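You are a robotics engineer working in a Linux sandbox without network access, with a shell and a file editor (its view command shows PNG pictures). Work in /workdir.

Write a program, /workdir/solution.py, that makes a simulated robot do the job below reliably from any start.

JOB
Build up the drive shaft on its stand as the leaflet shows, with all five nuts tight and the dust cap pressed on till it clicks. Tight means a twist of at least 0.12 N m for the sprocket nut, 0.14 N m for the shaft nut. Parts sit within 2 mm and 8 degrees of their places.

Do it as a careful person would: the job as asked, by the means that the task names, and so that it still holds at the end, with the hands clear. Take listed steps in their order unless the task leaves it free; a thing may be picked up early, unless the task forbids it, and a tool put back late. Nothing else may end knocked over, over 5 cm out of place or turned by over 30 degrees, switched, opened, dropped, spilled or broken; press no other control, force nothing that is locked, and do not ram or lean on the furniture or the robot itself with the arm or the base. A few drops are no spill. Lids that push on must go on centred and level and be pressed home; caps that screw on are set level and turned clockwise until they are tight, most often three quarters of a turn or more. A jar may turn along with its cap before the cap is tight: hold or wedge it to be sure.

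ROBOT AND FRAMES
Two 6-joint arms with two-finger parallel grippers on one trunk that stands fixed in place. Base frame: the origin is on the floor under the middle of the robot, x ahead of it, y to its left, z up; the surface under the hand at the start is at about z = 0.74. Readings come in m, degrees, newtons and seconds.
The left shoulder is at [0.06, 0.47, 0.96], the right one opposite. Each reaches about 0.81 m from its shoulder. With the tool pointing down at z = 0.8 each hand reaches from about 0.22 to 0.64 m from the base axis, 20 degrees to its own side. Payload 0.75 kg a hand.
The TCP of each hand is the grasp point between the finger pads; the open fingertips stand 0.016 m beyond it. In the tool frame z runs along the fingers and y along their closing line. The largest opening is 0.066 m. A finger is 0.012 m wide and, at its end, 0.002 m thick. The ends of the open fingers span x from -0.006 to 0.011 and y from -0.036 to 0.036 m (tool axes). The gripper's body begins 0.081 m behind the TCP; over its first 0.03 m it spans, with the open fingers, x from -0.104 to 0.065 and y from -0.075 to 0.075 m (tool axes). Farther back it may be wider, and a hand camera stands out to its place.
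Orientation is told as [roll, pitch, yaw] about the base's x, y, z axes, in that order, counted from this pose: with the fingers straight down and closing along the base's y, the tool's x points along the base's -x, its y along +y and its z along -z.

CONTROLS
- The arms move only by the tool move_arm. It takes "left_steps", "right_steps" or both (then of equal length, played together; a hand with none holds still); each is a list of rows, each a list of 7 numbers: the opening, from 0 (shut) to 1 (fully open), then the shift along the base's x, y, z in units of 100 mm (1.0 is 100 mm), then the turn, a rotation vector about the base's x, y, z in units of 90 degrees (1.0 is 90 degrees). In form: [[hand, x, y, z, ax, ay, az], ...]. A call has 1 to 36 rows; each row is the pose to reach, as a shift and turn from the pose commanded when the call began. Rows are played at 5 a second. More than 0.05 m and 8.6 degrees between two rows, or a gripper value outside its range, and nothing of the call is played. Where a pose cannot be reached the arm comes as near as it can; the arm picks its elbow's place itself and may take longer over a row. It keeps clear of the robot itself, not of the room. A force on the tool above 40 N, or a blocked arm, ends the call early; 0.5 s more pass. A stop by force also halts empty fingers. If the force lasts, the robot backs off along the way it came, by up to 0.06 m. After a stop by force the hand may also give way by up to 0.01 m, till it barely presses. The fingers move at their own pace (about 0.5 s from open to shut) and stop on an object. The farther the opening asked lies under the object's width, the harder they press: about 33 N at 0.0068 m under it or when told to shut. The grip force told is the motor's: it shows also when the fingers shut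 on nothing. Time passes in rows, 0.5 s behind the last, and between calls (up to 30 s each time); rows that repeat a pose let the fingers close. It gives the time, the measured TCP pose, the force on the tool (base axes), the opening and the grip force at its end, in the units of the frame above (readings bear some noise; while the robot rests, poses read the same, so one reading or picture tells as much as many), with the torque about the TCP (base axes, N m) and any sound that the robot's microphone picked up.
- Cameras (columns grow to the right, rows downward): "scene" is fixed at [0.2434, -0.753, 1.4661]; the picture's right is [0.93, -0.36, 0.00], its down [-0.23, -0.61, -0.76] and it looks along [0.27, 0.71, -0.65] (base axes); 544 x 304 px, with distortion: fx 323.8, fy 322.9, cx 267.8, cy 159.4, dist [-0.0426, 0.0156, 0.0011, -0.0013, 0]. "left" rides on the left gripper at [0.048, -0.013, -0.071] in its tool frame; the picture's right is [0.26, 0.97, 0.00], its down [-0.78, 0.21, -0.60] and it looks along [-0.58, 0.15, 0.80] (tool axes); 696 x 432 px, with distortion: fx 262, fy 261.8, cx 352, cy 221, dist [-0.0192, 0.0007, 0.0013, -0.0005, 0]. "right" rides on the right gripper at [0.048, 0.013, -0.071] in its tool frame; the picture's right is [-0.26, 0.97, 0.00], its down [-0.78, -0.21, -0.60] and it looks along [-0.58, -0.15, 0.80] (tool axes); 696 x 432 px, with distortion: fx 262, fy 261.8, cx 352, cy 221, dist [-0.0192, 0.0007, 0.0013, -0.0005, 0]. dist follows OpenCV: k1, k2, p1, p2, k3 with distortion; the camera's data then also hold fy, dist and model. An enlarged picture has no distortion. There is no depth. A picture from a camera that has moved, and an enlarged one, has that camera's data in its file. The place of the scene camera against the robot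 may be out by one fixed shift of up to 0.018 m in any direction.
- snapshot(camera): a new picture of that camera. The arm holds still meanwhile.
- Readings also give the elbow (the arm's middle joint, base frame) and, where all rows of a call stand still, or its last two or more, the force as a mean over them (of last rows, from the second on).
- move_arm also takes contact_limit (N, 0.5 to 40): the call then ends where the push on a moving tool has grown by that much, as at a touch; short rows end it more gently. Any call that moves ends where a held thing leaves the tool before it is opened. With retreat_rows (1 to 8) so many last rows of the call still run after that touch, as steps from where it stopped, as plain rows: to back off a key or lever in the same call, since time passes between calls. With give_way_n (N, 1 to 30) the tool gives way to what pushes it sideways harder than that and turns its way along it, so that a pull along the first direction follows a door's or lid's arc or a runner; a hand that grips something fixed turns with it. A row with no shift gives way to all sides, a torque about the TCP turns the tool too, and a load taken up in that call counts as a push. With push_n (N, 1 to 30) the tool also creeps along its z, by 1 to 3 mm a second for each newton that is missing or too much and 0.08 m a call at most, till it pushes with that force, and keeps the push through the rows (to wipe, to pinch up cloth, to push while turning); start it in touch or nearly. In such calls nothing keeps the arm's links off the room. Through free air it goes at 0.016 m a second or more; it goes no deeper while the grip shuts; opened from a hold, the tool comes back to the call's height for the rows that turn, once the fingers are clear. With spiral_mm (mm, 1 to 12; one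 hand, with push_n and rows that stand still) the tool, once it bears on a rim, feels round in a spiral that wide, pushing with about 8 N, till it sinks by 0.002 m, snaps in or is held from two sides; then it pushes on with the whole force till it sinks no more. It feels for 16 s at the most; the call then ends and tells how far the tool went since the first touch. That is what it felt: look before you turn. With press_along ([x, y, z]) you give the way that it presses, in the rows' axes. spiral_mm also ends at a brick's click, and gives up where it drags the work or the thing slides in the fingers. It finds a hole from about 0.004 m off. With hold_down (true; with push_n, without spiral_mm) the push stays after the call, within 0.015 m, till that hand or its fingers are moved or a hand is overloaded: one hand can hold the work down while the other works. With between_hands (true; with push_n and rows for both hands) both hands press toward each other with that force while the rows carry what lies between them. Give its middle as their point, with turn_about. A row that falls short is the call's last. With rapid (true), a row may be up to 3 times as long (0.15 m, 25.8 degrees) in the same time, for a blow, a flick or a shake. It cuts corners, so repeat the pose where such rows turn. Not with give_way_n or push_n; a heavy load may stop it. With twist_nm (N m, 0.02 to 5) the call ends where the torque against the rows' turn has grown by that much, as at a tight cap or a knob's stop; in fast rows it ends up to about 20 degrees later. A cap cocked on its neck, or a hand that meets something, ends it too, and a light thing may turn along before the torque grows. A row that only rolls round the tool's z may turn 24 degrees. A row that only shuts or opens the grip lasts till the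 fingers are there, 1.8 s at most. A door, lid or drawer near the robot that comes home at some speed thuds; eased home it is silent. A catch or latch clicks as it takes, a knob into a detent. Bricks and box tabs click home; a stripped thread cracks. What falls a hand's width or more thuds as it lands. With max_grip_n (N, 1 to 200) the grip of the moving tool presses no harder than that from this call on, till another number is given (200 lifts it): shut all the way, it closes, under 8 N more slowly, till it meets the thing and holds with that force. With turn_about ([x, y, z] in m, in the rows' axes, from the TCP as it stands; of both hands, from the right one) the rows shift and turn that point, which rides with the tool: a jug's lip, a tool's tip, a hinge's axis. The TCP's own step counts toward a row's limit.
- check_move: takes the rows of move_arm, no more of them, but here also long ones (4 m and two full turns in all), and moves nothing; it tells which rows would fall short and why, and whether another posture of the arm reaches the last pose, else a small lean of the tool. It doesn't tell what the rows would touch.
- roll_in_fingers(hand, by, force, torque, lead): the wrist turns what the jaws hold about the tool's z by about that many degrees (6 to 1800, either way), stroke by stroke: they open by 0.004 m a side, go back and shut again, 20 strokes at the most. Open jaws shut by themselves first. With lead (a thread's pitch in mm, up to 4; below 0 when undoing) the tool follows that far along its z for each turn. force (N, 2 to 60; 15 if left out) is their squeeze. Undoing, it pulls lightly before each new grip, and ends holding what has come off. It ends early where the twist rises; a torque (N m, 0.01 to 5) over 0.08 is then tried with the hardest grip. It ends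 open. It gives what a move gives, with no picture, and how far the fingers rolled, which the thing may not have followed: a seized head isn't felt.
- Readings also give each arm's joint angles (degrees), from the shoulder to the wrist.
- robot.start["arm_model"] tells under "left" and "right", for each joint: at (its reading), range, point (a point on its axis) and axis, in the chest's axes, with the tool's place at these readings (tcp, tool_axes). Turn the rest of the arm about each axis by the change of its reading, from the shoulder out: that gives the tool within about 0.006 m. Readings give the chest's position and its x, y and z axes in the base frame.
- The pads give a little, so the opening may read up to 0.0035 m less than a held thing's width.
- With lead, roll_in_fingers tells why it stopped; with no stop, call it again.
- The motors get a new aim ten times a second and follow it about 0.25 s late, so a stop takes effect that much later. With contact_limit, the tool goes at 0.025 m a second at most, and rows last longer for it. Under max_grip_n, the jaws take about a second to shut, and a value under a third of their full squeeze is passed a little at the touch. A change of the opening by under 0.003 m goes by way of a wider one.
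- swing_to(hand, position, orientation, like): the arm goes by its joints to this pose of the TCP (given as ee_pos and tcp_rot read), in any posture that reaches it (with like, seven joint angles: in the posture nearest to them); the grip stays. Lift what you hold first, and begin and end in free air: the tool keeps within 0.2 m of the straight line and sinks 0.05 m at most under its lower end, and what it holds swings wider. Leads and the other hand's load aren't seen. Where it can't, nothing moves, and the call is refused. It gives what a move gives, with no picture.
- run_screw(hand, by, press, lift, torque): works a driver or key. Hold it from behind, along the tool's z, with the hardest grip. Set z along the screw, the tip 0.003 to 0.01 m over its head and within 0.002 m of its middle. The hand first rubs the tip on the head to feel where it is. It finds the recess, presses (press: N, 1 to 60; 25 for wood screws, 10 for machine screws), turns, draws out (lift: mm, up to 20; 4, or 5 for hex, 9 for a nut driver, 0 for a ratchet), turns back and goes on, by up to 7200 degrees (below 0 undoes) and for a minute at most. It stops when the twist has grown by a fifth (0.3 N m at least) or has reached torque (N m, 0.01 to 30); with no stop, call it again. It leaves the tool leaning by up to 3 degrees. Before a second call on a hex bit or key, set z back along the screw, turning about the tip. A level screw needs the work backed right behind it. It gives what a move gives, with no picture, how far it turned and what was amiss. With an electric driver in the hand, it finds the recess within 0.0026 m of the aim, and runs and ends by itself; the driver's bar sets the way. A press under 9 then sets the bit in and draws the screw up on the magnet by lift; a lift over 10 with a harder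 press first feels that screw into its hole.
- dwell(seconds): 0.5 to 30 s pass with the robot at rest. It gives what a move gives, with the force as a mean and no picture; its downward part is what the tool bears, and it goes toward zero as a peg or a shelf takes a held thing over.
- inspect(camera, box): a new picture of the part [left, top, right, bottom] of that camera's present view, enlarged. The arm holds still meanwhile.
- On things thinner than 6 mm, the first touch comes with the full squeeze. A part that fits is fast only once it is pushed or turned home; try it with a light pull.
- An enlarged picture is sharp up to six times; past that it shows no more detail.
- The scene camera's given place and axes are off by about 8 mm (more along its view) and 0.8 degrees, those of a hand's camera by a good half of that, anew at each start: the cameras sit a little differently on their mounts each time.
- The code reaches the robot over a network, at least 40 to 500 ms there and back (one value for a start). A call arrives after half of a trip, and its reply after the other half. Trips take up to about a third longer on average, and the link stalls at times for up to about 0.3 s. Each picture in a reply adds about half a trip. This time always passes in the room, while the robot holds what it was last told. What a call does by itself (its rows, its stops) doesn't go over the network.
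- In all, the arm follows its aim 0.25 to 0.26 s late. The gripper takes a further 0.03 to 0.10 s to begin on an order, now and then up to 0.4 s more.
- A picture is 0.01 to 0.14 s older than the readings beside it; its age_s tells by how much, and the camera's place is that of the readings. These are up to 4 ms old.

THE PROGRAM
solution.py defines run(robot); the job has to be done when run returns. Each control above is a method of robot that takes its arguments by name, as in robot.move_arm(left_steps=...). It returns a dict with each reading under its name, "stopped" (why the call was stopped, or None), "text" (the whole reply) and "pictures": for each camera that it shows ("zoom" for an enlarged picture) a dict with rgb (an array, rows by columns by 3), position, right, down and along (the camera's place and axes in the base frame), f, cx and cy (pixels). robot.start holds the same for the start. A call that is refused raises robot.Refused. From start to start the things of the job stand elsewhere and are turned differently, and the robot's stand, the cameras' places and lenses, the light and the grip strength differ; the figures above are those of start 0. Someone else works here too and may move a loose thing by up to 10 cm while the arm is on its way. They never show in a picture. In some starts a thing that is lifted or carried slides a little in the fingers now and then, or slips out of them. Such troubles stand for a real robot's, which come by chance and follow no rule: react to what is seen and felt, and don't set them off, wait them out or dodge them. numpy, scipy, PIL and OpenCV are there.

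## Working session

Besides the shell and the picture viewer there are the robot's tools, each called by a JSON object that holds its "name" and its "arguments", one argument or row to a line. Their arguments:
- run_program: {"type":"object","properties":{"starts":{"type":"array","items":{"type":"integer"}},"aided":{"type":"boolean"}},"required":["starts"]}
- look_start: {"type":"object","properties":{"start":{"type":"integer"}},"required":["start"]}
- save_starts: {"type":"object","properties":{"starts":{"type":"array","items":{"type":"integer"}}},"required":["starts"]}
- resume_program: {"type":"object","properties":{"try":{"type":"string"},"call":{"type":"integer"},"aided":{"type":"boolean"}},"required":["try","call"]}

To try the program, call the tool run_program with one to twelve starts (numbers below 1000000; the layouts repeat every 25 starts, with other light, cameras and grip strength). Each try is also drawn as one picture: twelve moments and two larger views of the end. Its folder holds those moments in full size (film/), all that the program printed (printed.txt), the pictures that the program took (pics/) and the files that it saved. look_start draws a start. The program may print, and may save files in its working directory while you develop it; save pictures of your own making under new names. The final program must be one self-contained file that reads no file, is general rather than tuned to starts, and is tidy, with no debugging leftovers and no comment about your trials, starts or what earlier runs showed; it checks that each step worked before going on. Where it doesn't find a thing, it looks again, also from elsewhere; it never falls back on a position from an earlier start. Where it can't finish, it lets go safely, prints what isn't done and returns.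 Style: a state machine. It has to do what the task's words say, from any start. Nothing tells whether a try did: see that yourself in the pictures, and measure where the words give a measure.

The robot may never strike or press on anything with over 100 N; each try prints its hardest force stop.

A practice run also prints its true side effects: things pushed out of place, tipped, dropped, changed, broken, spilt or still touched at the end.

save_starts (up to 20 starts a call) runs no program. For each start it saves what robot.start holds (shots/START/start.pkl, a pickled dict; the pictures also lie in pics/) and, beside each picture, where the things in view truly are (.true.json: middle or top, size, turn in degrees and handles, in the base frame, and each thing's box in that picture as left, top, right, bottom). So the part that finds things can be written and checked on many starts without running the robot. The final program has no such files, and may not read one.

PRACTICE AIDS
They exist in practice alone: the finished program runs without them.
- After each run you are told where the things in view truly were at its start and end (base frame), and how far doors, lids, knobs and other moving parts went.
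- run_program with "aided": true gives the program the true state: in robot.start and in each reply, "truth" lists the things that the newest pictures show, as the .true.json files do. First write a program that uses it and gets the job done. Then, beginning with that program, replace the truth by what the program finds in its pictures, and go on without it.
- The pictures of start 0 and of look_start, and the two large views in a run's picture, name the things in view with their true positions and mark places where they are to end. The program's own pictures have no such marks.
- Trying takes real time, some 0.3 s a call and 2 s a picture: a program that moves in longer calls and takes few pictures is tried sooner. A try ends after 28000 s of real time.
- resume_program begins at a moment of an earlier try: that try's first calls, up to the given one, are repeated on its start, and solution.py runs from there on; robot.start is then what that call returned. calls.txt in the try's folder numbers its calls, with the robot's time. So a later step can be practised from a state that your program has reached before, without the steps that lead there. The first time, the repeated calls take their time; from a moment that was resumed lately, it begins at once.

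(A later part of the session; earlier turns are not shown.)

```bash
cd /workdir; cat src/z_job.py src/i_cell.py
```

```text
# ----------------------------------------------------------------------------
# The state machine: each state does one thing, checks it and names the next
# ----------------------------------------------------------------------------

class Job:
    SETBACKS, SEARCHES, TRIES = 16, 5, 3

    def __init__(self, robot):
        self.cell, self.troubles = Cell(robot), (Trouble, robot.Refused, ValueError, np.linalg.LinAlgError)
        self.unready, self.ungauged = list(self.cell.arms.values()), list(self.cell.arms.values())
        self.done, self.setbacks, self.searches, self.trouble = 0, 0, 0, None
        self.last_seen, self.fallen = None, False
        self.seat = self.take = self.staging = self.target = self.previewer = self.released = None
        self.tries = self.checks = self.looks = 0

    def run(self):
        state = self.calibrate
        while state:
            try:
                enter(self, state)  # dev
                state = state()
            except self.troubles as trouble:
                blame(trouble)  # dev
                self.trouble, self.setbacks = trouble, self.setbacks + 1
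                state = self.recover if self.setbacks <= self.SETBACKS else self.finish

    @property
    def arm(self):
        return self.take.arm

    @property
    def part(self):
        return self.take.part

    def calibrate(self):
        """Measures the cameras' mounts and the arms' errors, and finds the stand."""
        while self.unready:
            ready_arm(self.unready[0])
            self.unready.pop(0)
        while self.ungauged:
            gauge_arm(self.cell, self.ungauged[0])
            self.ungauged.pop(0)
        return self.plan

    def search(self):
        """Looks for the parts whose places are not known: first near where one was lost, then all over the table."""
        cell, near, self.last_seen, self.searches = self.cell, self.last_seen, None, self.searches + 1
        spots = table_spots(cell) if near is None else table_spots(cell, near, 0.14)
        find_parts(cell, survey(cell, spots, self.searches - 1), spots, self.fallen or self.searches > 2)
        return self.plan

    def plan(self):
        """Chooses the next part to take, and how."""
        cell, self.take = self.cell, None
        if self.done == len(LEAFLET):
            return self.finish
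        self.seat, missing = Seat(cell, *LEAFLET[self.done]), cell.missing()
        at_hand = any(part.kind is self.seat.kind and not part.mounted for part in cell.parts)
        if missing and self.searches < (3 if at_hand else self.SEARCHES):
            return self.search
        if not at_hand:
            self.trouble = Trouble(f"no {self.seat.kind.name} is to be found")
            return self.finish
        cost, self.take, *poses = plan_step(cell, self.seat)
        if self.take is None:
            part = next(part for part in cell.parts if part.kind is self.seat.kind and not part.mounted)
            raise Lost(part, False) if self.setbacks % 2 == 0 else Trouble(f"no arm gets at the {part.kind.name}")
        self.staging, self.tries, self.checks = poses if poses[0] is not None else None, 0, 0
        note("plan", self.part.kind.name, cost, self.arm.hand, self.take.lean / DEG, self.part.centre * 1e3, self.staging and self.staging[1][:3, 3] * 1e3)  # dev
        in_doubt = self.part.kind.wide or self.setbacks >= self.TRIES
        return self.preview if in_doubt and not self.staging and self.previewer is not self.arm else self.approach

    def preview(self):
        """Looks at the seat while the hand is empty and hides nothing."""
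        cell, arm, grip = self.cell, self.arm, self.take.grip
        self.previewer = arm
        if self.setbacks >= self.TRIES:
            find_stand_again(cell, arm)
        seat = Seat(cell, *LEAFLET[self.done])
        cell.travel(arm, withdrawn(shifted(seat.best(arm, grip)[1] @ grip, seat.mouth * UP)), FULL_OPENING)
        sight_seat(cell, arm, seat, self.part)
        return self.approach

    def approach(self):
        """Goes over the part and makes sure that it lies as planned for."""
        self.looks += 1
        if confirm_take(self.cell, self.take):
            return self.pick
        if self.looks > 4:
            raise Trouble(f"the {self.part.kind.name} looks different each time")
        return self.plan

    def pick(self):
        self.looks = 0
        take_up(self.cell, self.take)
        return self.stage if self.staging else self.carry

    def stage(self):
        """Puts the part down on the mat, to be taken anew."""
        poses, self.staging, self.previewer = self.staging, None, None
        put_down(self.cell, self.arm, self.seat, poses)
        return self.plan

    def carry(self):
        """Brings the part over its seat."""
        self.seat, self.tries = Seat(self.cell, *LEAFLET[self.done], lenient=True), self.tries + 1
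        cost, self.target, _ = self.seat.best(self.arm, inv(self.arm.hold))
        note("carry", cost)  # dev
        if cost == math.inf or self.part.kind is not self.seat.kind or self.tries > self.TRIES:
            return self.stage
        self.cell.travel(self.arm, shifted(self.target @ inv(self.arm.hold), (self.seat.rise + HOVER) * UP))
        return self.align

    def align(self):
        """Looks at the part and its seat once more, and takes the part down as far as it has room."""
        cell, arm, part = self.cell, self.arm, self.part
        if not measure_hold(cell, arm):
            raise Trouble(f"the {part.kind.name} is not seen in the fingers")
        if not part.kind.wide and not sight_seat(cell, arm, self.seat, part) and part.kind is SPROCKET_NUT:
            raise Trouble("the sprocket is not seen in its place")
        self.seat = Seat(cell, *LEAFLET[self.done], lenient=True)
        self.target = pose(self.target[:3, :3], self.seat.T[:3, 3])
        if self.seat.judge(arm, self.target @ inv(arm.hold))[0] == math.inf:
            raise Trouble(f"the {part.kind.name} has shifted in the fingers")
        bring_over(arm, self.seat, self.target)
        return self.mount

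    def mount(self):
        """Slides the part onto its seat, starts its thread or presses it home, and lets go."""
        arm, part, seat = self.arm, self.part, self.seat
        arm.sounds.clear()
        goal = lower(arm, seat, self.target, seat.judge(arm, self.target @ inv(arm.hold))[1])
        part.T = self.released = pose((goal @ arm.hold)[:3, :3], seat.T[:3, 3])
        if part.kind in THREADS:
            start_thread(arm, seat, goal)
        elif part.kind is CAP:
            press_cap(arm, goal)
        part.mounted = True
        let_go(arm, part.kind)
        return self.check

    def check(self):
        """Looks whether the part sits on its seat; if it is not seen at once, from farther off and where it was let go."""
        cell, arm, part = self.cell, self.arm, self.part
        self.checks += 1
        if self.checks > 4:
            raise Lost(part, True)
        if self.checks > 2:
            find_stand_again(cell, arm)
            self.seat = Seat(cell, *LEAFLET[self.done], lenient=True)
        if self.checks > 1 or cell.parked(arm):
            part.T = pose(part.T[:3, :3], [*self.seat.T[:2, 3], (self.seat.T if self.checks == 3 else self.released)[2, 3]])
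            place = pose(self.target[:3, :3], part.T[:3, 3])
            cell.travel(arm, withdrawn(place @ inv(arm.hold), APPROACH + 8 * MM * self.checks))
        heights = np.arange(self.seat.final, self.seat.T[2, 3] + min(self.seat.rise + 2 * MM, 21 * MM), 3.4 * MM)
        measure_mounted(cell, arm, part, (heights - part.T[2, 3]) / MM, (4 if part.kind.wide and self.checks > 1 else 1) * MM)
        self.checks, self.released = 0, part.T
        high = part.T[2, 3] - self.seat.T[2, 3]
        if high > (2.5 if part.kind in THREADS else 1.9) * MM or part.kind is CAP and not clicked(arm):
            self.trouble, self.setbacks = Trouble(f"the {part.kind.name} does not reach its seat"), self.setbacks + 1
            return self.regrip if self.setbacks <= self.SETBACKS else self.finish
        return self.screw if part.kind in THREADS else self.advance

    def regrip(self):
        """Takes hold again of a part that has not reached its seat."""
        arm, part = self.arm, self.part
        place = pose(self.target[:3, :3], part.T[:3, 3])
        hand = place @ self.take.grip
        self.cell.travel(arm, withdrawn(hand), part.kind.width + 9 * MM)
        close_on(arm, part, hand, inv(unspun(place, part.T) if self.seat.keyed else place) @ hand)
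        self.tries = 0
        return self.mount

    def screw(self):
        try:
            screw_down(self.cell, self.part, self.seat.final)
        finally:
            self.released = self.part.T
        return self.advance

    def advance(self):
        """Books the step as done."""
        part, hub = self.part, self.seat.hub
        part.T = pose(turn_z(heading(part.T[:, 0])), [*part.T[:2, 3], self.seat.final])
        if hub and self.seat.keyed:
            hub.T = hub.T @ pose(turn_z(wrap(heading(part.T[:, 0]) - heading(hub.T[:, 0]), part.kind.period)))
        self.done, self.setbacks, self.searches, self.fallen, self.previewer = self.done + 1, 0, 0, False, None
        return self.plan

    def recover(self):
        """Gets the hands free after a trouble, and chooses where to go on."""
        cell, trouble = self.cell, self.trouble
        if self.ungauged:
            return self.calibrate
        if self.take and not self.part.mounted and not self.arm.held:
            self.part.shunned.append(self.take.hand)
        for arm in cell.arms.values():
            if arm.held and not grips(arm, arm.held.kind):
                arm.held.T = arm.T @ arm.hold
                trouble, arm.held = Lost(arm.held, True), None
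        if isinstance(trouble, Lost) and trouble.part in cell.parts:
            cell.parts.remove(trouble.part)
            cell.doubted.append(trouble.part)
            self.last_seen, self.fallen, self.searches, self.take = trouble.part.centre, trouble.fallen, 0, None
        for arm in cell.arms.values():
            held = arm.held
            get_clear(cell, arm)
            if held and held.mounted:
                self.released = held.T
        if self.take and self.arm.held:
            return self.carry
        return self.check if self.take and self.part.mounted else self.plan

    def finish(self):
        """Leaves nothing in the hands, draws both arms back and says what is left undone."""
        cell = self.cell
        for arm in sorted(cell.arms.values(), key=lambda arm: arm.held is None) if cell.board is not None else ():
            for attempt in range(4):
                try:
                    if attempt or self.done < len(LEAFLET):
                        get_clear(cell, arm)
                    if arm.held:
                        put_down(cell, arm, self.seat) if attempt < 2 else leave_below(arm)
                    cell.park(arm)
                    break
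                except self.troubles as trouble:
                    print(f"Trouble in clearing the {arm.hand} arm: {trouble}.")
        if self.done == len(LEAFLET):
            print("The drive shaft is built up, its five nuts are tight and the dust cap has clicked home.")
        else:
            print(f"Stopped, as {self.trouble}. Not done: {', '.join(step[0].name for step in LEAFLET[self.done:])}.")


def get_clear(cell, arm):
    """Lifts a held part off the stand or the mat, unless it sticks on the shaft; an empty hand opens and draws back."""
    if cell.parked(arm):
        return
    if arm.held:
        part, T = arm.held, arm.T @ arm.hold
        if norm((T[:3, 3] - cell.stand.point(0))[:2]) > 8 * MM:
            arm.move(shifted(arm.T, max(MAT_TOP + 0.04 - T[2, 3], 15 * MM) * UP), 0.01, learn=False)
        elif not lift_off(cell, arm):
            part.T, part.mounted = pose(T[:3, :3], cell.stand.point((arm.T @ arm.hold)[2, 3] - MAT_TOP)), True
            let_go(arm, part.kind)
        return
    if arm.squeeze > 3:
        arm.move(arm.T, learn=False)
        arm.set_gap(arm.gap + 9 * MM)
    if min(cell.space().room(arm, arm.q, arm.gap)) < 0.02:
        back_off(arm)


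def run(robot):
    Job(robot).run()


# ----------------------------------------------------------------------------
# What is known of the workplace, and moving about in it
# ----------------------------------------------------------------------------

class Kind:
    """A sort of part. Fingers take it across width, with their ends above floor or by one of the lifts higher (mm).

    period is the turn after which it is the same (None if round), alike the one after which it
    looks much the same; reversible says that either end may be up, and mass is in kg.
    """

    def __init__(self, name, shape, hue, width, floor, lifts=(0, 2), period=None, alike=None, reversible=False, mass=0.05):
        self.name, self.shape, self.hue, self.reversible, self.mass = name, shape, hue, reversible, mass
        self.width, self.floor, self.lifts = width * MM, floor * MM, np.array(lifts) * MM
        self.period, self.alike = period and period * DEG, period and (alike or period) * DEG
        self.skin = skin_of(shape)
        self.height, self.radius = self.skin[:, 2].max(), np.hypot(*self.skin[:, :2].T).max()
        self.middle = pose(None, self.height / 2 * UP)
        self.hexagonal, self.tall, self.wide = period == 60, self.height > 1.3 * self.radius, self.radius > 30 * MM

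    def width_at(self, azimuth):
        """Its width between fingers that close across this direction."""
        if not self.hexagonal:
            return self.width
        return self.width * math.cos(wrap(azimuth, self.period)) / math.cos(30 * DEG)


BEARING = Kind("ball bearing", bearing_shape(), "red", 40, 0, reversible=True)
SHORT_SPACER = Kind("short spacer", ring_shape(12.5, 12, 8.8, 0.5, 0.8), "grey", 25, 0, reversible=True)
LONG_SPACER = Kind("long spacer", ring_shape(12.5, 22, 8.8, 0.5, 0.8), "purple", 25, 5, (0, 5), reversible=True)
DISC_HUB = Kind("red disc hub", hub_shape(37, 31, 3, 13.5, 1.2), "red", 28, 7.5, period=180, alike=90, mass=0.1)
DISC = Kind("brake disc", disc_shape(), "grey", 46, 3, period=90, alike=30, mass=0.31)
CLAMP = Kind("clamp plate", clamp_shape(), "gold", 25.2, 2.5)
SPROCKET_HUB = Kind("blue sprocket hub", hub_shape(47, 38, 4, 21, 1), "blue", 28, 7.5, period=180, alike=90, mass=0.16)
SPROCKET = Kind("chain sprocket", sprocket_shape(), "grey", 46, 3, period=90, alike=45, mass=0.34)
SPROCKET_NUT = Kind("sprocket nut", nut_shape(17, 24.8, 4.32, 5.0), "gold", 17, 10, (0, 3, 6), period=60)
WASHER = Kind("shaft washer", ring_shape(17, 3, 6.4, 0.4, 0), "grey", 34, -4, (0, 2.5, 3.5), reversible=True)
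SHAFT_NUT = Kind("shaft nut", nut_shape(19.05, 9.5, 6.33), "grey", 19, 0, period=60, reversible=True)
CAP = Kind("dust cap", cap_shape(), "grey", 28, 6, (0, 4))

# The leaflet's steps: the part, the height at which it ends (mm) and, for a sprocket nut, the direction of its stud
LEAFLET = [(BEARING, 28), (SHORT_SPACER, 40), (DISC_HUB, 52), (DISC, 59), (CLAMP, 74), (LONG_SPACER, 86),
           (BEARING, 108), (SHORT_SPACER, 120), (SPROCKET_HUB, 132), (SPROCKET, 139),
           *((SPROCKET_NUT, 142, stud) for stud in (0, 180, 90, 270)), (WASHER, 154), (SHAFT_NUT, 157), (CAP, 158.3)]

BOARD = np.array([[-0.21, -0.36, -0.011], [0.13, 0.36, 0.0]])
TABLE_EDGE, LEAFLET_FOOT = -0.248, 0.183
STICK, STICKS = stick_shape(), [pose(None, [-0.16, y, 0]) for y in (-0.181, -0.159)]
OUTLOOKS = [(0.30, 0.10, 1.0, -20, 0), (0.30, 0.16, 1.03, -30, 5), (0.28, 0.04, 1.0, -5, 0)]
GAUGING = [(-65, 30, 0.21, 0, 0), (-80, 15, 0.32, -10, 20), (-50, 45, 0.28, -60, 0),
           (-25, 30, 0.33, 60, 15), (-5, 20, 0.21, -10, 15)]


class Part:
    def __init__(self, kind, T):
        self.kind, self.T, self.mounted = kind, T, False
        self.shunned, self.vetted, self.resisted = [], False, []

    @property
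    def centre(self):
        return carry(self.T, self.kind.height / 2 * UP)

    @property
    def lying(self):
        return bool(abs(self.T[2, 2]) < 0.4)

    def overlaps(self, other):
        radii = sorted([self.kind.radius, other.kind.radius])
        return norm(self.centre - other.centre) < max(0.75 * sum(radii), radii[1])


class Cell:
    def __init__(self, robot):
        self.robot = robot
        self.arms = {hand: Arm(robot, hand) for hand in SIDES}
        self.stand = Stand(self.arms)
        self.board, self.parts, self.doubted = None, [], []

    def other(self, arm):
        return next(other for other in self.arms.values() if other is not arm)

    def missing(self):
        """The kinds of the parts whose places are not known."""
        kinds = [step[0] for step in LEAFLET]
        for part in self.parts:
            kinds.remove(part.kind)
        return kinds

    def mounted(self, kind):
        return next((part for part in self.parts if part.kind is kind and part.mounted), None)

    def fixtures(self):
        stand, board = self.stand.T, self.board
        leaflet = board @ pose(turn_y(15 * DEG), [LEAFLET_FOOT, 0, TABLE_TOP - MAT_TOP])
        return [box([-1, -2, 0], [2, 2, TABLE_TOP]), box([-1, -1, 0], [0.19, 1, 0.84]), box(*BOARD, board),
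                box([0, -0.33, 0], [0.2, 0.28, 0.35], leaflet), box([-1, 0.66, -1], [1, 1, 1], board),
                *(rod(shoulder(hand) - 0.2 * UP, shoulder(hand), 0.09) for hand in SIDES),
                *(obstacles_of(STICK, board @ T)[0] for T in STICKS),
                *obstacles_of(PLATE, stand), *obstacles_of(SHAFT, stand)]

    def at_rest(self, without=None):
        return [part for part in self.parts
                if part is not without and not any(arm.held is part for arm in self.arms.values())]

    def space(self, arm=None, without=None):
        """The obstacles: the fixtures, the parts but one, and the arm that is not this one."""
        obstacles = self.fixtures() + (arm_obstacles(self.other(arm)) if arm else [])
        return Space(obstacles + [each for part in self.at_rest(without) for each in obstacles_of(part.kind.shape, part.T)])

    def scenery(self, without=None):
        """The stand and the parts at rest as bodies that only hide others."""
        rest = Frame(np.eye(4))
        bodies = [Body(shape, rest, self.stand.T, False, 0.7 * MM) for shape in (PLATE, SHAFT)]
        return bodies + [Body(part.kind.shape, rest, part.T, False, 0.7 * MM) for part in self.at_rest(without)]

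    def travel(self, arm, T, gap=None):
        goal = arm.joints_for(T)
        load = carry(arm.hold, arm.held.kind.skin) if arm.held else None
        self.park(self.other(arm))
        way = find_way(self.space(arm), arm, goal, load)
        if way is None:
            raise Trouble(f"no clear way for the {arm.hand} arm")
        if gap is not None:
            arm.opening = min(gap / FULL_OPENING, 1.0)
        arm.follow(arm.sweep(way))

    def parked(self, arm):
        return norm(arm.T[:3, 3] - own_side(arm, *PARKING)[:3, 3]) < 0.04

    def park(self, arm):
        if not self.parked(arm):
            way = find_way(self.space(arm), arm, arm.joints_for(own_side(arm, *PARKING)))
            if way is None:
                raise Trouble(f"the {arm.hand} arm cannot draw back")
            arm.follow(arm.sweep(way))


PARKING = (0.29, 0.47, 1.05, 0, 0)


def own_side(arm, x, y, z, azimuth, lean):
    """A pose given for the left hand (angles in degrees), mirrored for the right one."""
    side = SIDES[arm.hand]
    return hand_pose([x, y * side, z], azimuth * side * DEG, lean * DEG)


def gauging_pose(arm, stand, azimuth, dip, distance, roll, raised):
    side = SIDES[arm.hand]
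    return viewing_pose(arm, stand.point(0.07), azimuth * side * DEG, dip * DEG, distance, roll * side * DEG, raised * DEG)


def ready_arm(arm):
    """Takes an arm to its parking place and measures how its camera sits, against one background or another."""
    for azimuth, lean in ((0, 0), (-40, 0), (-20, 25), (0, 0)):
        arm.follow(arm.sweep([arm.joints_for(own_side(arm, *PARKING[:3], azimuth, lean))]))
        if arm.measure_mount():
            return
    raise Trouble(f"the {arm.hand} camera does not make out the fingers")


def gauge_arm(cell, arm):
    """Finds the stand with one arm's camera and measures that arm's errors on it."""
    stand = cell.stand
    for outlook in OUTLOOKS:
        arm.follow(arm.sweep([arm.joints_for(own_side(arm, *outlook))]))
        view = arm.look()
        if stand.sight(view, 25 * MM, spot_plate(view)):
            break
    else:
        raise Trouble(f"the {arm.hand} camera does not find the stand")
    cell.board, count = stand.T, 0
    for azimuth, *rest in GAUGING + [(azimuth + 7, *rest) for azimuth, *rest in GAUGING]:
        if count < len(GAUGING):
            cell.travel(arm, gauging_pose(arm, stand, azimuth, *rest))
            count += stand.sight(arm.look(stand.point(0.07), 0.125), 20 * MM if count < 2 else 8 * MM)
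    cell.board = stand.T
    cell.park(arm)
    if count < len(GAUGING) - 1:
        raise Trouble(f"the {arm.hand} camera sees too little of the stand")
```

```bash
cd /workdir; cat src/j_plan.py; cat dev/env.py | head -80
```

```text
# ----------------------------------------------------------------------------
# Choosing how to take a part and how to put it in its place
# ----------------------------------------------------------------------------

SHAFT_TIP, STUD_TOP, STUD_CIRCLE = 175.1 * MM, 153 * MM, 38 * MM
SHOULDER, MOUTHS = 154, {DISC: 74, SPROCKET_NUT: 153, WASHER: 175.1, SHAFT_NUT: 175.1, CAP: 166.5}
THREADS = {SPROCKET_NUT: 1.25 * MM, SHAFT_NUT: 1.75 * MM}
TURNS, FIRST_TURN = 6.0, 40 * DEG
APPROACH, HOVER, HOP = 35 * MM, 20 * MM, 9 * MM
DETOUR = 2.0
NO_PLAN = (math.inf, None, None, None)
OVER = pose(turn([math.pi, 0, 0]))


@functools.lru_cache(maxsize=20000)
def grip_pose(floor, azimuth, lean):
    """The hand's pose in a part's frame: the pads lie along the part's wall and end just above floor."""
    sine = math.sin(lean)
    T = hand_pose([0, 0, 0], azimuth, lean) @ pose(None, [-2.2 * MM * sine, 0, 3 * MM * sine ** 8])
    return shifted(T, (floor + 1.3 * MM + 5 * MM * abs(sine) - T[2, 3]) * UP)


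def drawn_back(T, by=APPROACH):
    """The hand raised within the plane between its fingers."""
    return shifted(T, by * unit(UP - T[:3, 1] * T[2, 1]))


def withdrawn(T, by=APPROACH):
    return shifted(T, by * unit(UP - 2 * T[:3, 2]))


def turned_over(kind, T):
    return T @ shifted(OVER, kind.height * UP)


def strain(q):
    """How awkward a posture is: a stretched elbow, a straight wrist or joints near their stops."""
    return (max(0, 58 * DEG - q[2]) / (20 * DEG)) ** 2 + (max(0, 35 * DEG - q[4]) / (15 * DEG)) ** 2 \
        + (max(0, q[1] - 63 * DEG) / (5 * DEG)) ** 2 + (q[3] / (135 * DEG)) ** 4 + (q[5] / (155 * DEG)) ** 4


def burden(q, mass):
    """How near the shoulder comes to the most that it can lift, with so many kg in the hand."""
    pitch = q[1] + q[2]
    hand = math.sin(pitch) * math.cos(q[4]) + math.cos(pitch) * math.sin(q[4]) * math.cos(q[3])
    moment = (3.29 + mass) * UPPER_ARM * math.sin(q[1] + ELBOW_SET) + (2.06 + mass) * FOREARM * math.sin(pitch) \
        + (0.28 + mass) * (WRIST + TCP_TO_HAND[2, 3]) * hand
    return (max(0, moment - 1.7) / 0.05) ** 2


def strain_along(arm, poses, lenient=False, mass=0.0):
    """The worst strain over poses that the arm passes in one go; infinite if it cannot."""
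    joints = []
    for T in poses:
        joints.append(arm.model.easy_joints(T, lenient))
        if joints[-1] is None or np.abs(joints[-1] - joints[max(len(joints) - 2, 0)]).max() > 50 * DEG:
            return math.inf
    return max(strain(q) + burden(q, mass) for q in joints)


def crowding(space, arm, T, gaps, lenient=False):
    """A cost for how near the hand at T comes to things; infinite if it comes too near."""
    slack = 1.5 * MM * lenient
    tips = space.clearance(carry(T, np.vstack([fingers_skin(gap) for gap in gaps])), 4 * MM)
    q = arm.model.joints_for(T) if tips > 0.7 * MM - slack else None
    rest = 0 if q is None else space.room(arm, q, gaps[0], enough=20 * MM)[1]
    if rest < 4 * MM - slack:
        return math.inf
    return 0.6 * (1 - rest / (20 * MM)) + 1.5 * max(0, 1 - rest / (9 * MM)) + 2 * max(0, 1 - tips / (1.25 * MM))


def cheapest(options, cost_of, patience):
    """The best of the options (bound, item), whose true cost is bound + cost_of(item), as (cost, item)."""
    best = (math.inf, None)
    for bound, item in sorted(options, key=lambda option: option[0])[:patience]:
        if bound >= best[0]:
            break
        best = min(best, (bound + cost_of(item), item), key=lambda option: option[0])
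    return best


class Take:
    """One way to take a part: the hand goes to approach in the part's frame, and then holds it with grip.

    The two differ where the part is thought of upside down, or where the closing fingers swing it round.
    """

    def __init__(self, arm, part, frame, grip, width, spare):
        self.arm, self.part, self.approach, self.grip, self.width = arm, part, frame @ grip, grip, width
        self.gaps = (width + 2 * spare, width + 5 * MM)
        self.lean = math.atan2(-grip[2, 0], -grip[2, 2])

    @property
    def hand(self):
        return self.part.T @ self.approach

    def crowding(self, space, lenient=False):
        cost = 0.0
        for by in (0, 8 * MM, 20 * MM, APPROACH):
            if cost < math.inf:
                cost = max(cost, crowding(space, self.arm, drawn_back(self.hand, by), self.gaps, lenient))
        return cost


def takes(cell, part, leans, skews=(0,), lenient=False):
    """The ways to take a part that the arms can reach, with these leans against its axis: (cost, take).

    With a skew the fingers meet the part askew by that angle, and swing it round as they close.
    """
    kind, found = part.kind, []
    ends = [T for T in (part.T, turned_over(kind, part.T))[:1 + kind.reversible] if T[2, 2] > -0.4] or [part.T]
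    for end, skew, azimuth in itertools.product(ends, np.array(skews) * DEG, np.arange(0, 360, 5 if lenient else 10) * DEG):
        T = turned_about(end, part.centre, skew * (UP if part.lying else end[:3, :3] @ along(azimuth)))
        width = (kind.width_at(azimuth) + 10 * MM * math.sin(abs(skew))) / math.cos(skew)
        lifts = kind.lifts + (0 if part.lying else kind.width / 2 * math.sin(abs(skew)))
        for lean in np.array(leans) * DEG:
            hand = T @ grip_pose(kind.floor, azimuth, lean)
            for arm in cell.arms.values() if hand[2, 2] < -0.55 and abs(hand[2, 1]) < 0.65 else ():
                cost = strain_along(arm, [hand, drawn_back(hand)], lenient, kind.mass)
                if cost < math.inf:
                    cost += 2 * hand[2, 1] ** 2 + math.sin(lean) ** 6 + 1.5 * (hand[2, 0] > 0) + 6 * (width / kind.width - 1)
                    cost += 2 * sum(norm(difference(hand, other)[3:]) < 16 * DEG for other in part.shunned)
                    overlap = kind.height - kind.floor - (1.3 + 3.9 * abs(math.sin(lean))) * MM
                    found += [(cost + lift / (4 * MM) + 8 * max(0, 1 - (overlap - lift) / (3 * MM)) + (spare < 5 * MM),
                               Take(arm, part, inv(part.T) @ T, grip_pose(kind.floor + lift, azimuth, lean), width, spare))
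                              for lift in lifts for spare in (5.5 * MM, 3 * MM)]
    return found


def hub_under(cell, kind):
    """The hub on whose turn the place of such a part depends, if there is one."""
    return cell.mounted(DISC_HUB if kind is DISC else SPROCKET_HUB)


class Seat:
    """Where a step of the leaflet puts its part, and the best ways to get it there.

    T is the part's pose when it is let go, final the height at which it ends. The part goes over a
    tip that is rise higher than T, and is closely guided from mouth above T on.
    """

    def __init__(self, cell, kind, height, stud=None, lenient=False):
        self.kind, self.final, self.lenient = kind, MAT_TOP + height * MM, lenient
        self.T = shifted(cell.stand.T, (height * MM + TURNS * THREADS.get(kind, 0)) * UP)
        self.hub = hub_under(cell, kind)
        if self.hub:
            self.T = self.T @ pose(turn_z(wrap(heading(self.hub.T[:, 0]) - heading(self.T[:, 0]), math.pi)))
        if stud is not None:
            self.T = self.T @ pose(None, STUD_CIRCLE * along(stud * DEG))
        self.rise = MAT_TOP + (SHAFT_TIP if stud is None else STUD_TOP) - self.T[2, 3]
        self.mouth = MAT_TOP + MOUTHS.get(kind, SHOULDER) * MM - self.T[2, 3]
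        self.twist = FIRST_TURN * (kind in THREADS)
        self.drops = np.array([0] if kind in THREADS or kind is CAP else [0, 1.5, 3, 4.5, 8, 13, 20, 28]) * MM
        self.keyed = bool(kind.period) and not kind.hexagonal
        self.space, self.known = cell.space(), {}

    def best(self, arm, grip):
        """The cost of mounting with this grip, the part's pose, and how far above it the part is let go."""
        azimuth = heading(grip[:, 1]) - math.pi / 2
        period = self.kind.period if self.keyed else 10 * DEG
        offset = wrap(azimuth, period) if self.keyed else 0.0
        key = (arm.hand, round(offset / DEG), *(grip[2] * [100, 100, 100, 2000]).round())
            facings = offset + np.arange(-math.pi, math.pi - 0.01, period)
            self.known[key] = min(((*self.judge(arm, self.T @ pose(turn_z(facing - azimuth)) @ grip), facing)
                                   for facing in facings), key=lambda option: option[0])
        cost, drop, facing = self.known[key]
        return cost, self.T @ pose(turn_z(facing - azimuth)), drop

    def judge(self, arm, hand):
        """The cost of mounting with the hand ending at this pose, and how far above it the part is let go."""
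        ends = [turned_about(hand, self.T[:3, 3], -angle * UP) for angle in np.unique(np.linspace(0, self.twist, 4))]
        way = [shifted(hand, share * (self.rise + HOVER) * UP) for share in (1, 0.67, 0.33)]
        gaps = (self.kind.width + 8 * MM, self.kind.width)
        for lenient in (False, True)[:1 + self.lenient]:
            cost = strain_along(arm, way + ends + [withdrawn(ends[-1], 0.6 * APPROACH)], lenient, self.kind.mass)
            cost += 4 * (hand[2, 0] > 0)
            for drop in self.drops[self.drops < 0.4 * self.rise] if cost < math.inf else ():
                near = max(crowding(self.space, arm, shifted(T, drop * UP), gaps, lenient) for T in ends)
                if near < math.inf:
                    return cost + near + drop / (10 * MM) + 3 * lenient, drop
        return math.inf, 0.0


def direct_plan(cell, part, seat):
    """The best way to take a part from where it is straight to its seat: (cost, take)."""
    space = cell.space()
    options = [(cost + seat.best(take.arm, take.grip)[0], take) for cost, take in takes(cell, part, range(-50, 51, 5))]
    return cheapest(options, lambda take: take.crowding(space), 400)


def usable_takes(cell, part, space, count=6, lenient=False):
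    """Ways to take a part at all: the best few of each arm that differ in their lean, as (cost, take)."""
    upright = part.T[2, 2] > 0.4 or part.kind.reversible and not part.lying
    leans = np.arange(-80, 81, 2.5 if lenient else 5) if upright else range(-180, 180, 5)
    skews = (0, -14, 14, -28, 28) if part.lying else (0, -7, 7, -14, 14) if lenient else (0,)
    options, chosen = takes(cell, part, leans, skews, lenient), []
    for arm in cell.arms.values():
        mine = [option for option in options if option[1].arm is arm]
        for _ in range(count):
            cost, take = cheapest(mine, lambda take: take.crowding(space, lenient), 4000 if lenient else 1500)
            if take is None:
                break
            chosen.append((cost, take))
            mine = [option for option in mine if abs(option[1].lean - take.lean) > 12 * DEG]
    return sorted(chosen, key=lambda option: option[0])


def free_spots(cell, part, giver, seat):
    """Places on the mat with room for the part, handy for the giving arm and one that reaches the seat."""
    things = [each for each in cell.parts if each is not part and not each.mounted]
    taker = min(SIDES, key=lambda hand: norm(seat.T[:3, 3] - shoulder(hand)))
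    spots, chosen, radius = [], [], part.kind.radius
    for x, y in itertools.product(np.arange(-0.2, 0.06, 0.01), np.arange(-0.32, 0.33, 0.01)):
        spot, beside = carry(cell.board, [x, y, 0]), np.abs(carry(inv(cell.stand.T) @ cell.board, [x, y, 0]))
        room = min([max(beside[0] - 0.06, beside[1] - 0.075)]
                   + [norm((each.centre - spot)[:2]) - each.kind.radius for each in things]) - radius
        if room > 0.012 and board_edge(x, y)[0] < -0.008 - 0.7 * radius:
            reach = [norm((spot - shoulder(hand))[:2]) for hand in (giver.hand, taker)]
            spots.append((sum((abs(each - 0.54) / 0.07) ** 2 for each in reach) + max(0, 0.05 - room) / 0.012, spot))
    for cost, spot in sorted(spots, key=lambda each: each[0]):
        if len(chosen) < 10 and all(norm(spot - other) > 0.035 for _, other in chosen):
            chosen.append((0.25 * cost, spot))
    return chosen


def set_downs(kind, grip, lying):
    """How a part held with this grip can be put down at the origin: cost, its pose when let go, its pose at rest."""
    def grounded(R):
        return pose(R, -R @ kind.middle[:3, 3] * [1, 1, 0] - (kind.skin @ R[2]).min() * UP)

    hinge = unit(grip[:3, 1] * [1, 1, 0])
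    rests = [turn(side * math.pi / 2 * hinge) for side in (-1, 1)] if lying else [np.eye(3)]
    tilts = (0, 10, -10, 16, -16) if kind.tall else (0, 10, -10, 20, -20, 28, -28)
    return [((tilt / 13) ** 2, grounded(turn(tilt * DEG * hinge) @ R), grounded(R)) for R in rests for tilt in tilts]


def stagings(space, take, spot, lying):
    """The best way to put the part down at a spot with this take: (cost, (pose when let go, pose at rest))."""
    options = []
    for cost, loose, rest in set_downs(take.part.kind, take.grip, lying):
        for spin in np.arange(0, 360, 15) * DEG if (loose @ take.grip)[2, 2] < -0.55 else ():
            place = pose(turn_z(spin), spot)
            hand = place @ loose @ take.grip
            effort = strain_along(take.arm, [hand, drawn_back(hand)], mass=take.part.kind.mass)
            options.append((cost + effort, (place @ loose, place @ rest)))
    for _ in range(3):
        cost, poses = cheapest(options, lambda poses: crowding(space, take.arm, poses[0] @ take.grip, take.gaps), 60)
        if poses is None:
            return
        yield cost, poses
        options = [each for each in options if norm(difference(each[1][1], poses[1])[3:]) > 25 * DEG]


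def staged_plan(cell, part, seat, may_lie=True, lenient=False):
    """A way to put a part down on the mat so that it can go on from there: (cost, take, let go, at rest)."""
    usable, was, beside = usable_takes(cell, part, cell.space(), 6, lenient), part.T, cell.space(without=part)
    spots = {arm: free_spots(cell, part, arm, seat) for arm in cell.arms.values()}
    best = NO_PLAN
    for lying in (False, True)[:1 + (may_lie and part.kind.tall and was[2, 2] < 0.4)]:
        options = [(cost + more + effort, take, poses) for cost, take in usable for more, spot in spots[take.arm]
                   for effort, poses in stagings(beside, take, spot, lying)]
        tried = []
        for cost, take, (loose, rest) in sorted(options, key=lambda option: option[0]):
            if cost + DETOUR + 1.5 > best[0] or len(tried) >= (5 if best[1] else 24):
                break
            if all(norm(difference(rest, T) * np.r_[[1.0] * 3, [0.03 * (lying or bool(part.kind.period))] * 3]) > 0.01
                   for T in tried):
                tried.append(rest)
                part.T = rest
                onward = direct_plan(cell, part, seat)[0]
                if lying and onward > 6:
                    onward = min(onward, staged_plan(cell, part, seat, False)[0])
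                part.T = was
                best = min(best, (cost + DETOUR + onward, take, loose, rest), key=lambda plan: plan[0])
        if best[0] < 9:
            break
    return best if best[1] or lenient or not may_lie else staged_plan(cell, part, seat, lenient=True)


def moving_aside(cell, part):
    """A plan that puts a part which is needed later on a handy place."""
    return staged_plan(cell, part, Seat(cell, *next(step for step in LEAFLET if step[0] is part.kind)))


def shadowed(cell, part):
    """Whether the finished shaft would keep the hands from a loose part."""
    stack = [each for kind, height, *stud in LEAFLET if not stud
             for each in obstacles_of(kind.shape, shifted(cell.stand.T, height * MM * UP))]
    return norm(part.centre - cell.stand.point(0)) < 0.22 and not any(
        cost < 4 for cost, _ in usable_takes(cell, part, Space(cell.fixtures() + stack), 1))


def plan_step(cell, seat):
    """What to take next: (cost, take, and the part's poses on the mat if it is to be put down there).

    That is mostly the seat's own part; it is another one if that is in the way, or would soon be out of reach.
    """
    loose = [part for part in cell.parts if not part.mounted]
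    parts = [part for part in loose if part.kind is seat.kind]
    for part in loose if seat.kind.wide else ():
        if part not in parts and not part.vetted:
            part.vetted = not shadowed(cell, part)
            plan = NO_PLAN if part.vetted else moving_aside(cell, part)
            if plan[1]:
                return plan
    best = (*min((direct_plan(cell, part, seat) for part in parts), key=lambda plan: plan[0]), None, None)
    for part in parts:
        if best[0] > DETOUR + 2.5 and best[2] is None:
            best = min(best, staged_plan(cell, part, seat), key=lambda plan: plan[0])
    for part, other in itertools.product(parts, loose):
        if best[1] is None and other is not part and norm(other.centre - part.centre) < 0.16 \
                and usable_takes(cell, part, cell.space(without=other), 1):
            best = moving_aside(cell, other)
    return best


class Strokes:
    """How a hand turns a nut: the azimuth where a stroke begins, the stroke's span and the hand's lean.

    The fingers go no lower than to a nut at the height lowest, and reach past its axis by ahead.
    On their way back they rise by hop, if they would else pass close over the shaft's tip.
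    """

    def __init__(self, arm, kind, axis, azimuth, span, lean, lowest, ahead, hop=0.0):
        self.arm, self.kind, self.axis, self.azimuth, self.span = arm, kind, axis, azimuth, span
        self.lean, self.lowest, self.ahead, self.hop = lean, lowest, ahead, hop

    def hand(self, turned, height):
        """The hand's pose so far into a stroke, on a nut at this height."""
        nut = pose(None, [*self.axis[:2], max(height, self.lowest)] + self.ahead * along(self.azimuth - turned))
        return nut @ grip_pose(self.kind.floor, self.azimuth - turned, self.lean)


def plan_strokes(cell, nut, final):
    """The easiest strokes that take a nut down to its final height, with room where a finger could get hooked."""
    kind, space, best = nut.kind, cell.space(without=nut), (math.inf, None)
    pegs = [part for part in cell.at_rest(nut) if part.mounted and part.kind in THREADS]
    pegs = Space(obstacles_of(SHAFT, cell.stand.T) + [each for part in pegs for each in obstacles_of(part.kind.shape, part.T)])
    gaps, step = (kind.width + 12 * MM, kind.width), 5 * DEG
    fingers = np.vstack([fingers_skin(gap) for gap in gaps])
    holds = [(1.0, 4, 2), (1.3, 4, 5), (1.8, 6, 5), (2.6, 8, 5)] if kind.tall else [(0.0, 0, 2), (0.8, 2, 2)]
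    for (least, lift, ahead), arm, lean in itertools.product(holds, cell.arms.values(), (20, 25, 30, 35, 39, 42, 45, 50)):
        least += (lean / 45) ** 4
        if least > best[0]:
            continue
        first, hold = heading(nut.centre - shoulder(arm.hand)) + 90 * DEG, (lean * DEG, final + lift * MM, ahead * MM)
        whole, costs, rooms, raised = Strokes(arm, kind, nut.centre, first, math.pi, *hold), [], [], []
        for turned in np.arange(37) * step:
            low, high = whole.hand(turned, final), whole.hand(turned, nut.T[2, 3])
            cost = strain_along(arm, [low, high])
            raised.append(strain_along(arm, [shifted(low, HOP * UP)]))
            rooms.append(pegs.clearance(carry(low, fingers), 6 * MM) if cost < math.inf else 0.0)
            costs.append(cost + crowding(space, arm, low, gaps) + 4 * (1 - rooms[-1] / (6 * MM)) if cost < math.inf else cost)
        for span, extra in ((120 * DEG, 0.0), (60 * DEG, 1.0)):
            count = round(span / step) + 1
            for k in range(len(costs) - count + 1):
                close, reach = min(rooms[k + 1:k + count - 1]) < 5.5 * MM, max(raised[k:k + count])
                cost = least + extra + max(costs[k:k + count]) + close * min(reach / 2, 3)
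                if cost < best[0]:
                    hop = HOP * (close and reach < math.inf)
                    best = (cost, Strokes(arm, kind, nut.centre, first - k * step, span, *hold, hop))
    return best
import sys,os,glob,pickle,json,re
from PIL import Image
for f in sorted(glob.glob('/workdir/src/[a-z]_*.py')): exec(compile(open(f).read(),f,'exec'))
exec(compile(open('/workdir/dev/wrap.py').read(),'wrap','exec'))
KINDS={s[0].name:s[0] for s in LEAFLET}
QUIET=True
def note(*a):
    if not QUIET: print(' '.join(fmt(x) for x in a))
def show(*a): pass
def states(run,s): return records(f'/workdir/runs/{run}_start{s}/states.pkl')
def job_at(run,s,n,name=None):
    r=[r for r in states(run,s) if r[0]<=n and name in (None,r[1])][-1]; j=unpick(r[4],None); Dev.job=j; Dev.true_stand=r[3]; j.n=r[0]; return j
def log_of(run,s): return [(int(l.split()[0]),l.split()[2],l.strip()) for l in open(f'/workdir/runs/{run}_start{s}/log.txt') if re.match(r'\d+ \d+s ',l)]
def vecs(l): return [np.array(v.split(),float) for v in re.findall(r'\[([-\d. ]+)\]',l)]
def views_of(run,s): return records(f'/workdir/runs/{run}_start{s}/views.pkl')
def revive(job,d):
    c=job.cell; a=c.arms[d['hand']]; c.stand.T=d['stand']; c.parts=[Part(KINDS[n],T) for n,T,m in d['parts']]
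    for p,(n,T,m) in zip(c.parts,d['parts']): p.mounted=m
    for b in c.arms.values(): b.held=None
    a.held=None if d['held'] is None else c.parts[d['held']]; a.hold=d['hold']; a.q=d['q']; a.gap=d['gap']; Dev.truth=d['truth']; p=dict(d['pic'])
    v=View(p,Frame(d['T']),d['mount']) if 'rgb' in p else View(dict(p,rgb=np.array(Image.open(d['path']).convert('RGB'))),Frame(d['T']),d['mount'])
    v.arm,v.q,v.fingers,v.picture=a,d['q'],a.fingers(v.frame),p; return v
def overlay(view,bodies,hiding=(),sc=1):
    im=cv2.resize(view.rgb,None,fx=sc,fy=sc,interpolation=cv2.INTER_AREA); cols=[(255,0,255),(0,255,255),(255,255,0),(0,255,0),(255,128,0)]
    for k,b in enumerate(bodies):
        for p in visible_edges(view,b,[*bodies,*hiding])[1]: cv2.circle(im,tuple(int(round(x)) for x in ((p+0.5)*sc-0.5)*16),13,cols[k%5],-1,cv2.LINE_AA,4)
    return im
def sheet(ims,out='/tmp/m.png',W=1500,labels=None):
    x=y=rh=0;pos=[];w=0
    for i in ims:
        if x+i.shape[1]>W and x>0: x=0;y+=rh;rh=0
        pos.append((x,y)); x+=i.shape[1]; rh=max(rh,i.shape[0]); w=max(w,x)
    M=np.zeros((y+rh,w,3),np.uint8)
    for k,(i,(x,y)) in enumerate(zip(ims,pos)):
        M[y:y+i.shape[0],x:x+i.shape[1]]=i
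        if labels: cv2.putText(M,str(labels[k]),(x+3,y+14),0,0.5,(255,255,0),1,cv2.LINE_AA)
    Image.fromarray(M).save(out)
def views_of(run,s):
    base=f'/workdir/runs/{run}_start{s}'; V=records(base+'/views.pkl'); calls=[l.split()[-1] for l in open(base+'/calls.txt')]
    pics=[p for p in sorted(glob.glob(base+'/pics/*.png'),key=lambda p:int(os.path.basename(p).split('_')[0])) if not os.path.basename(p).startswith('000')]
    for d in V: d['path']=pics[sum(c in('inspect','snapshot') for c in calls[:d['n']])-1-max(0,sum(c in('inspect','snapshot') for c in calls)-len(pics))]
    return V
def view_at(run,s,n,tag=None):
    d=[d for d in views_of(run,s) if d['n']==n and tag in (None,d['tag'])][-1]; j=job_at(run,s,n); return j,d,revive(j,d)
def montage(items,sc=.7,W=1500):
    ims=[];labs=[]
    for run,s,n,tag in items:
        j,d,v=view_at(run,s,n,tag); ims.append(overlay(v,[Body(KINDS[d['kind']].shape,Frame(d['found']))],[],sc)[::-1,::-1].copy()); labs.append(f"{s}/{n} {d['tag']} {d['score']:.2f}")
    sheet(ims,labels=labs,W=W)
```

```bash
cd /workdir; cat dev/lg.sh; dev/lg.sh 039 14 560 640 260 | head -70; sed -n 605,620p runs/039_start14/calls.txt
```

```text
#!/bin/sh
# dev/lg.sh run start from to
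awk -v a=$3 -v b=$4 '$1>=a && $1<=b && $3!="=="' /workdir/runs/$1_start$2/log.txt | sed 's/ @.*//; s/\([0-9]\)\.00/\1/g; s/^\([0-9]*\) [0-9]*s /\1 /' | cut -c1-${5:-150}
570 plan clamp plate 1.09 left 40 [416.9 186.9 756.9] None
573 seen 0.57 [-0.8 -1.3 0.0 0.0 0.0 -0.0] 
574 over [-1.1 0.9 -0.6 0.2 -0.3 -0.0]
575 down [-0.6 -1.2 3.5 -0.3 -0.2 0.0] [-1.3 3.5 3.4]
578 settled [0.2 -0.4 -0.6 -0.2 -0.2 0.0]
579 closed 24.40 24.10 [-0.6 -0.0 -0.6 -0.1 0.2 -0.0]
581 hold 0.64 [-1.2 0.2 -0.7 -0.1 -0.0 0.1] 24.40 
581 carry 0.06
583 hold 0.63 [0.1 0.0 0.1 -0.1 0.1 0.1] 24.40 
584 stack 0.52 [-0.2 0.4 0.9] 0.14
585 free [0.3 0.2 -2.0 -0.3 -0.4 0.2]
586 free [-0.5 -0.1 0.7 -0.1 0.1 -0.1]
587 lower 0 5.23 10.23 7.82 77.41 [-0.9 -0.0] [-0.8 0.6 3.3]
588 lower 0 -2.59 6.50 4.50 72.91 [-0.4 -0.8] [0.7 -1.1 2.7]
589 lower 0 -7.09 6.50 6.20 66.70 [-0.3 -1.1] [-0.2 0.1 2.5]
590 lower 0 -13.30 20 18.56 48.14 [-0.2 -1.2] [0.4 -0.9 3.2]
591 lower 0 -31.86 20 18.11 30.03 [-0.3 -1.1] [1.0 -2.1 2.1]
592 lower 0 -49.97 20 17.71 12.32 [-0.3 -1.0] [0.4 -1.5 2.0]
593 lower 0 -67.68 14.82 11.82 0.49 [-0.5 -1.2] [0.2 -1.1 2.0]
596 mounted 0.58 [-0.5 -0.1 -0.7 0.8 0.3 0.0] 73.32 
611 TROUBLE Stopped the left arm was stopped: left hand out of reach, approached as far as the arm can
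612 TROUBLE Stopped the left arm was stopped: left hand out of reach, approached as far as the arm can
613 TROUBLE Refused row 1 steps farther than a row can; nothing moved
613 plan long spacer 0.92 left 35 [346.9 286.1 762.0] None
614 TROUBLE Refused row 1 steps farther than a row can; nothing moved
614 plan long spacer 0.93 left 40 [346.9 286.1 762.0] None
615 TROUBLE Refused row 1 steps farther than a row can; nothing moved
615 plan long spacer 0.96 left 40 [346.9 286.1 762.0] None
616 TROUBLE Refused row 1 steps farther than a row can; nothing moved
616 plan long spacer 0.99 left 35 [346.9 286.1 762.0] None
617 TROUBLE Refused row 1 steps farther than a row can; nothing moved
617 plan long spacer 1.02 left 35 [346.9 286.1 762.0] None
618 TROUBLE Refused row 1 steps farther than a row can; nothing moved
618 plan long spacer 1.08 left 40 [346.9 286.1 762.0] None
619 TROUBLE Refused row 1 steps farther than a row can; nothing moved
619 plan long spacer 1.09 left 35 [346.9 286.1 762.0] None
620 TROUBLE Refused row 1 steps farther than a row can; nothing moved
620 plan long spacer 1.15 left 40 [346.9 286.1 762.0] None
621 TROUBLE Stopped the left arm was stopped: left hand out of reach, approached as far as the arm can
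621 plan long spacer 1.28 left 40 [346.9 286.1 762.0] None
622 TROUBLE Refused row 1 steps farther than a row can; nothing moved
622 plan long spacer 1.31 left 40 [346.9 286.1 762.0] None
623 TROUBLE Refused row 1 steps farther than a row can; nothing moved
623 plan long spacer 1.40 left 40 [346.9 286.1 762.0] None
624 TROUBLE Refused row 1 steps farther than a row can; nothing moved
624 plan long spacer 1.57 left 40 [346.9 286.1 762.0] None
625 TROUBLE Refused row 1 steps farther than a row can; nothing moved
625 plan long spacer 1.59 left 40 [346.9 286.1 762.0] None
626 TROUBLE Refused row 1 steps farther than a row can; nothing moved
626 plan long spacer 2.14 left 25 [346.9 286.1 762.0] None
627 TROUBLE Refused row 1 steps farther than a row can; nothing moved
631 END real 1313 cpu 94
605 909.5 s move_arm
606 909.6 s inspect
607 912.1 s move_arm
608 912.2 s inspect
609 915.3 s move_arm
610 915.4 s inspect
611 916.4 s move_arm
612 918.2 s move_arm
613 930.5 s move_arm
```

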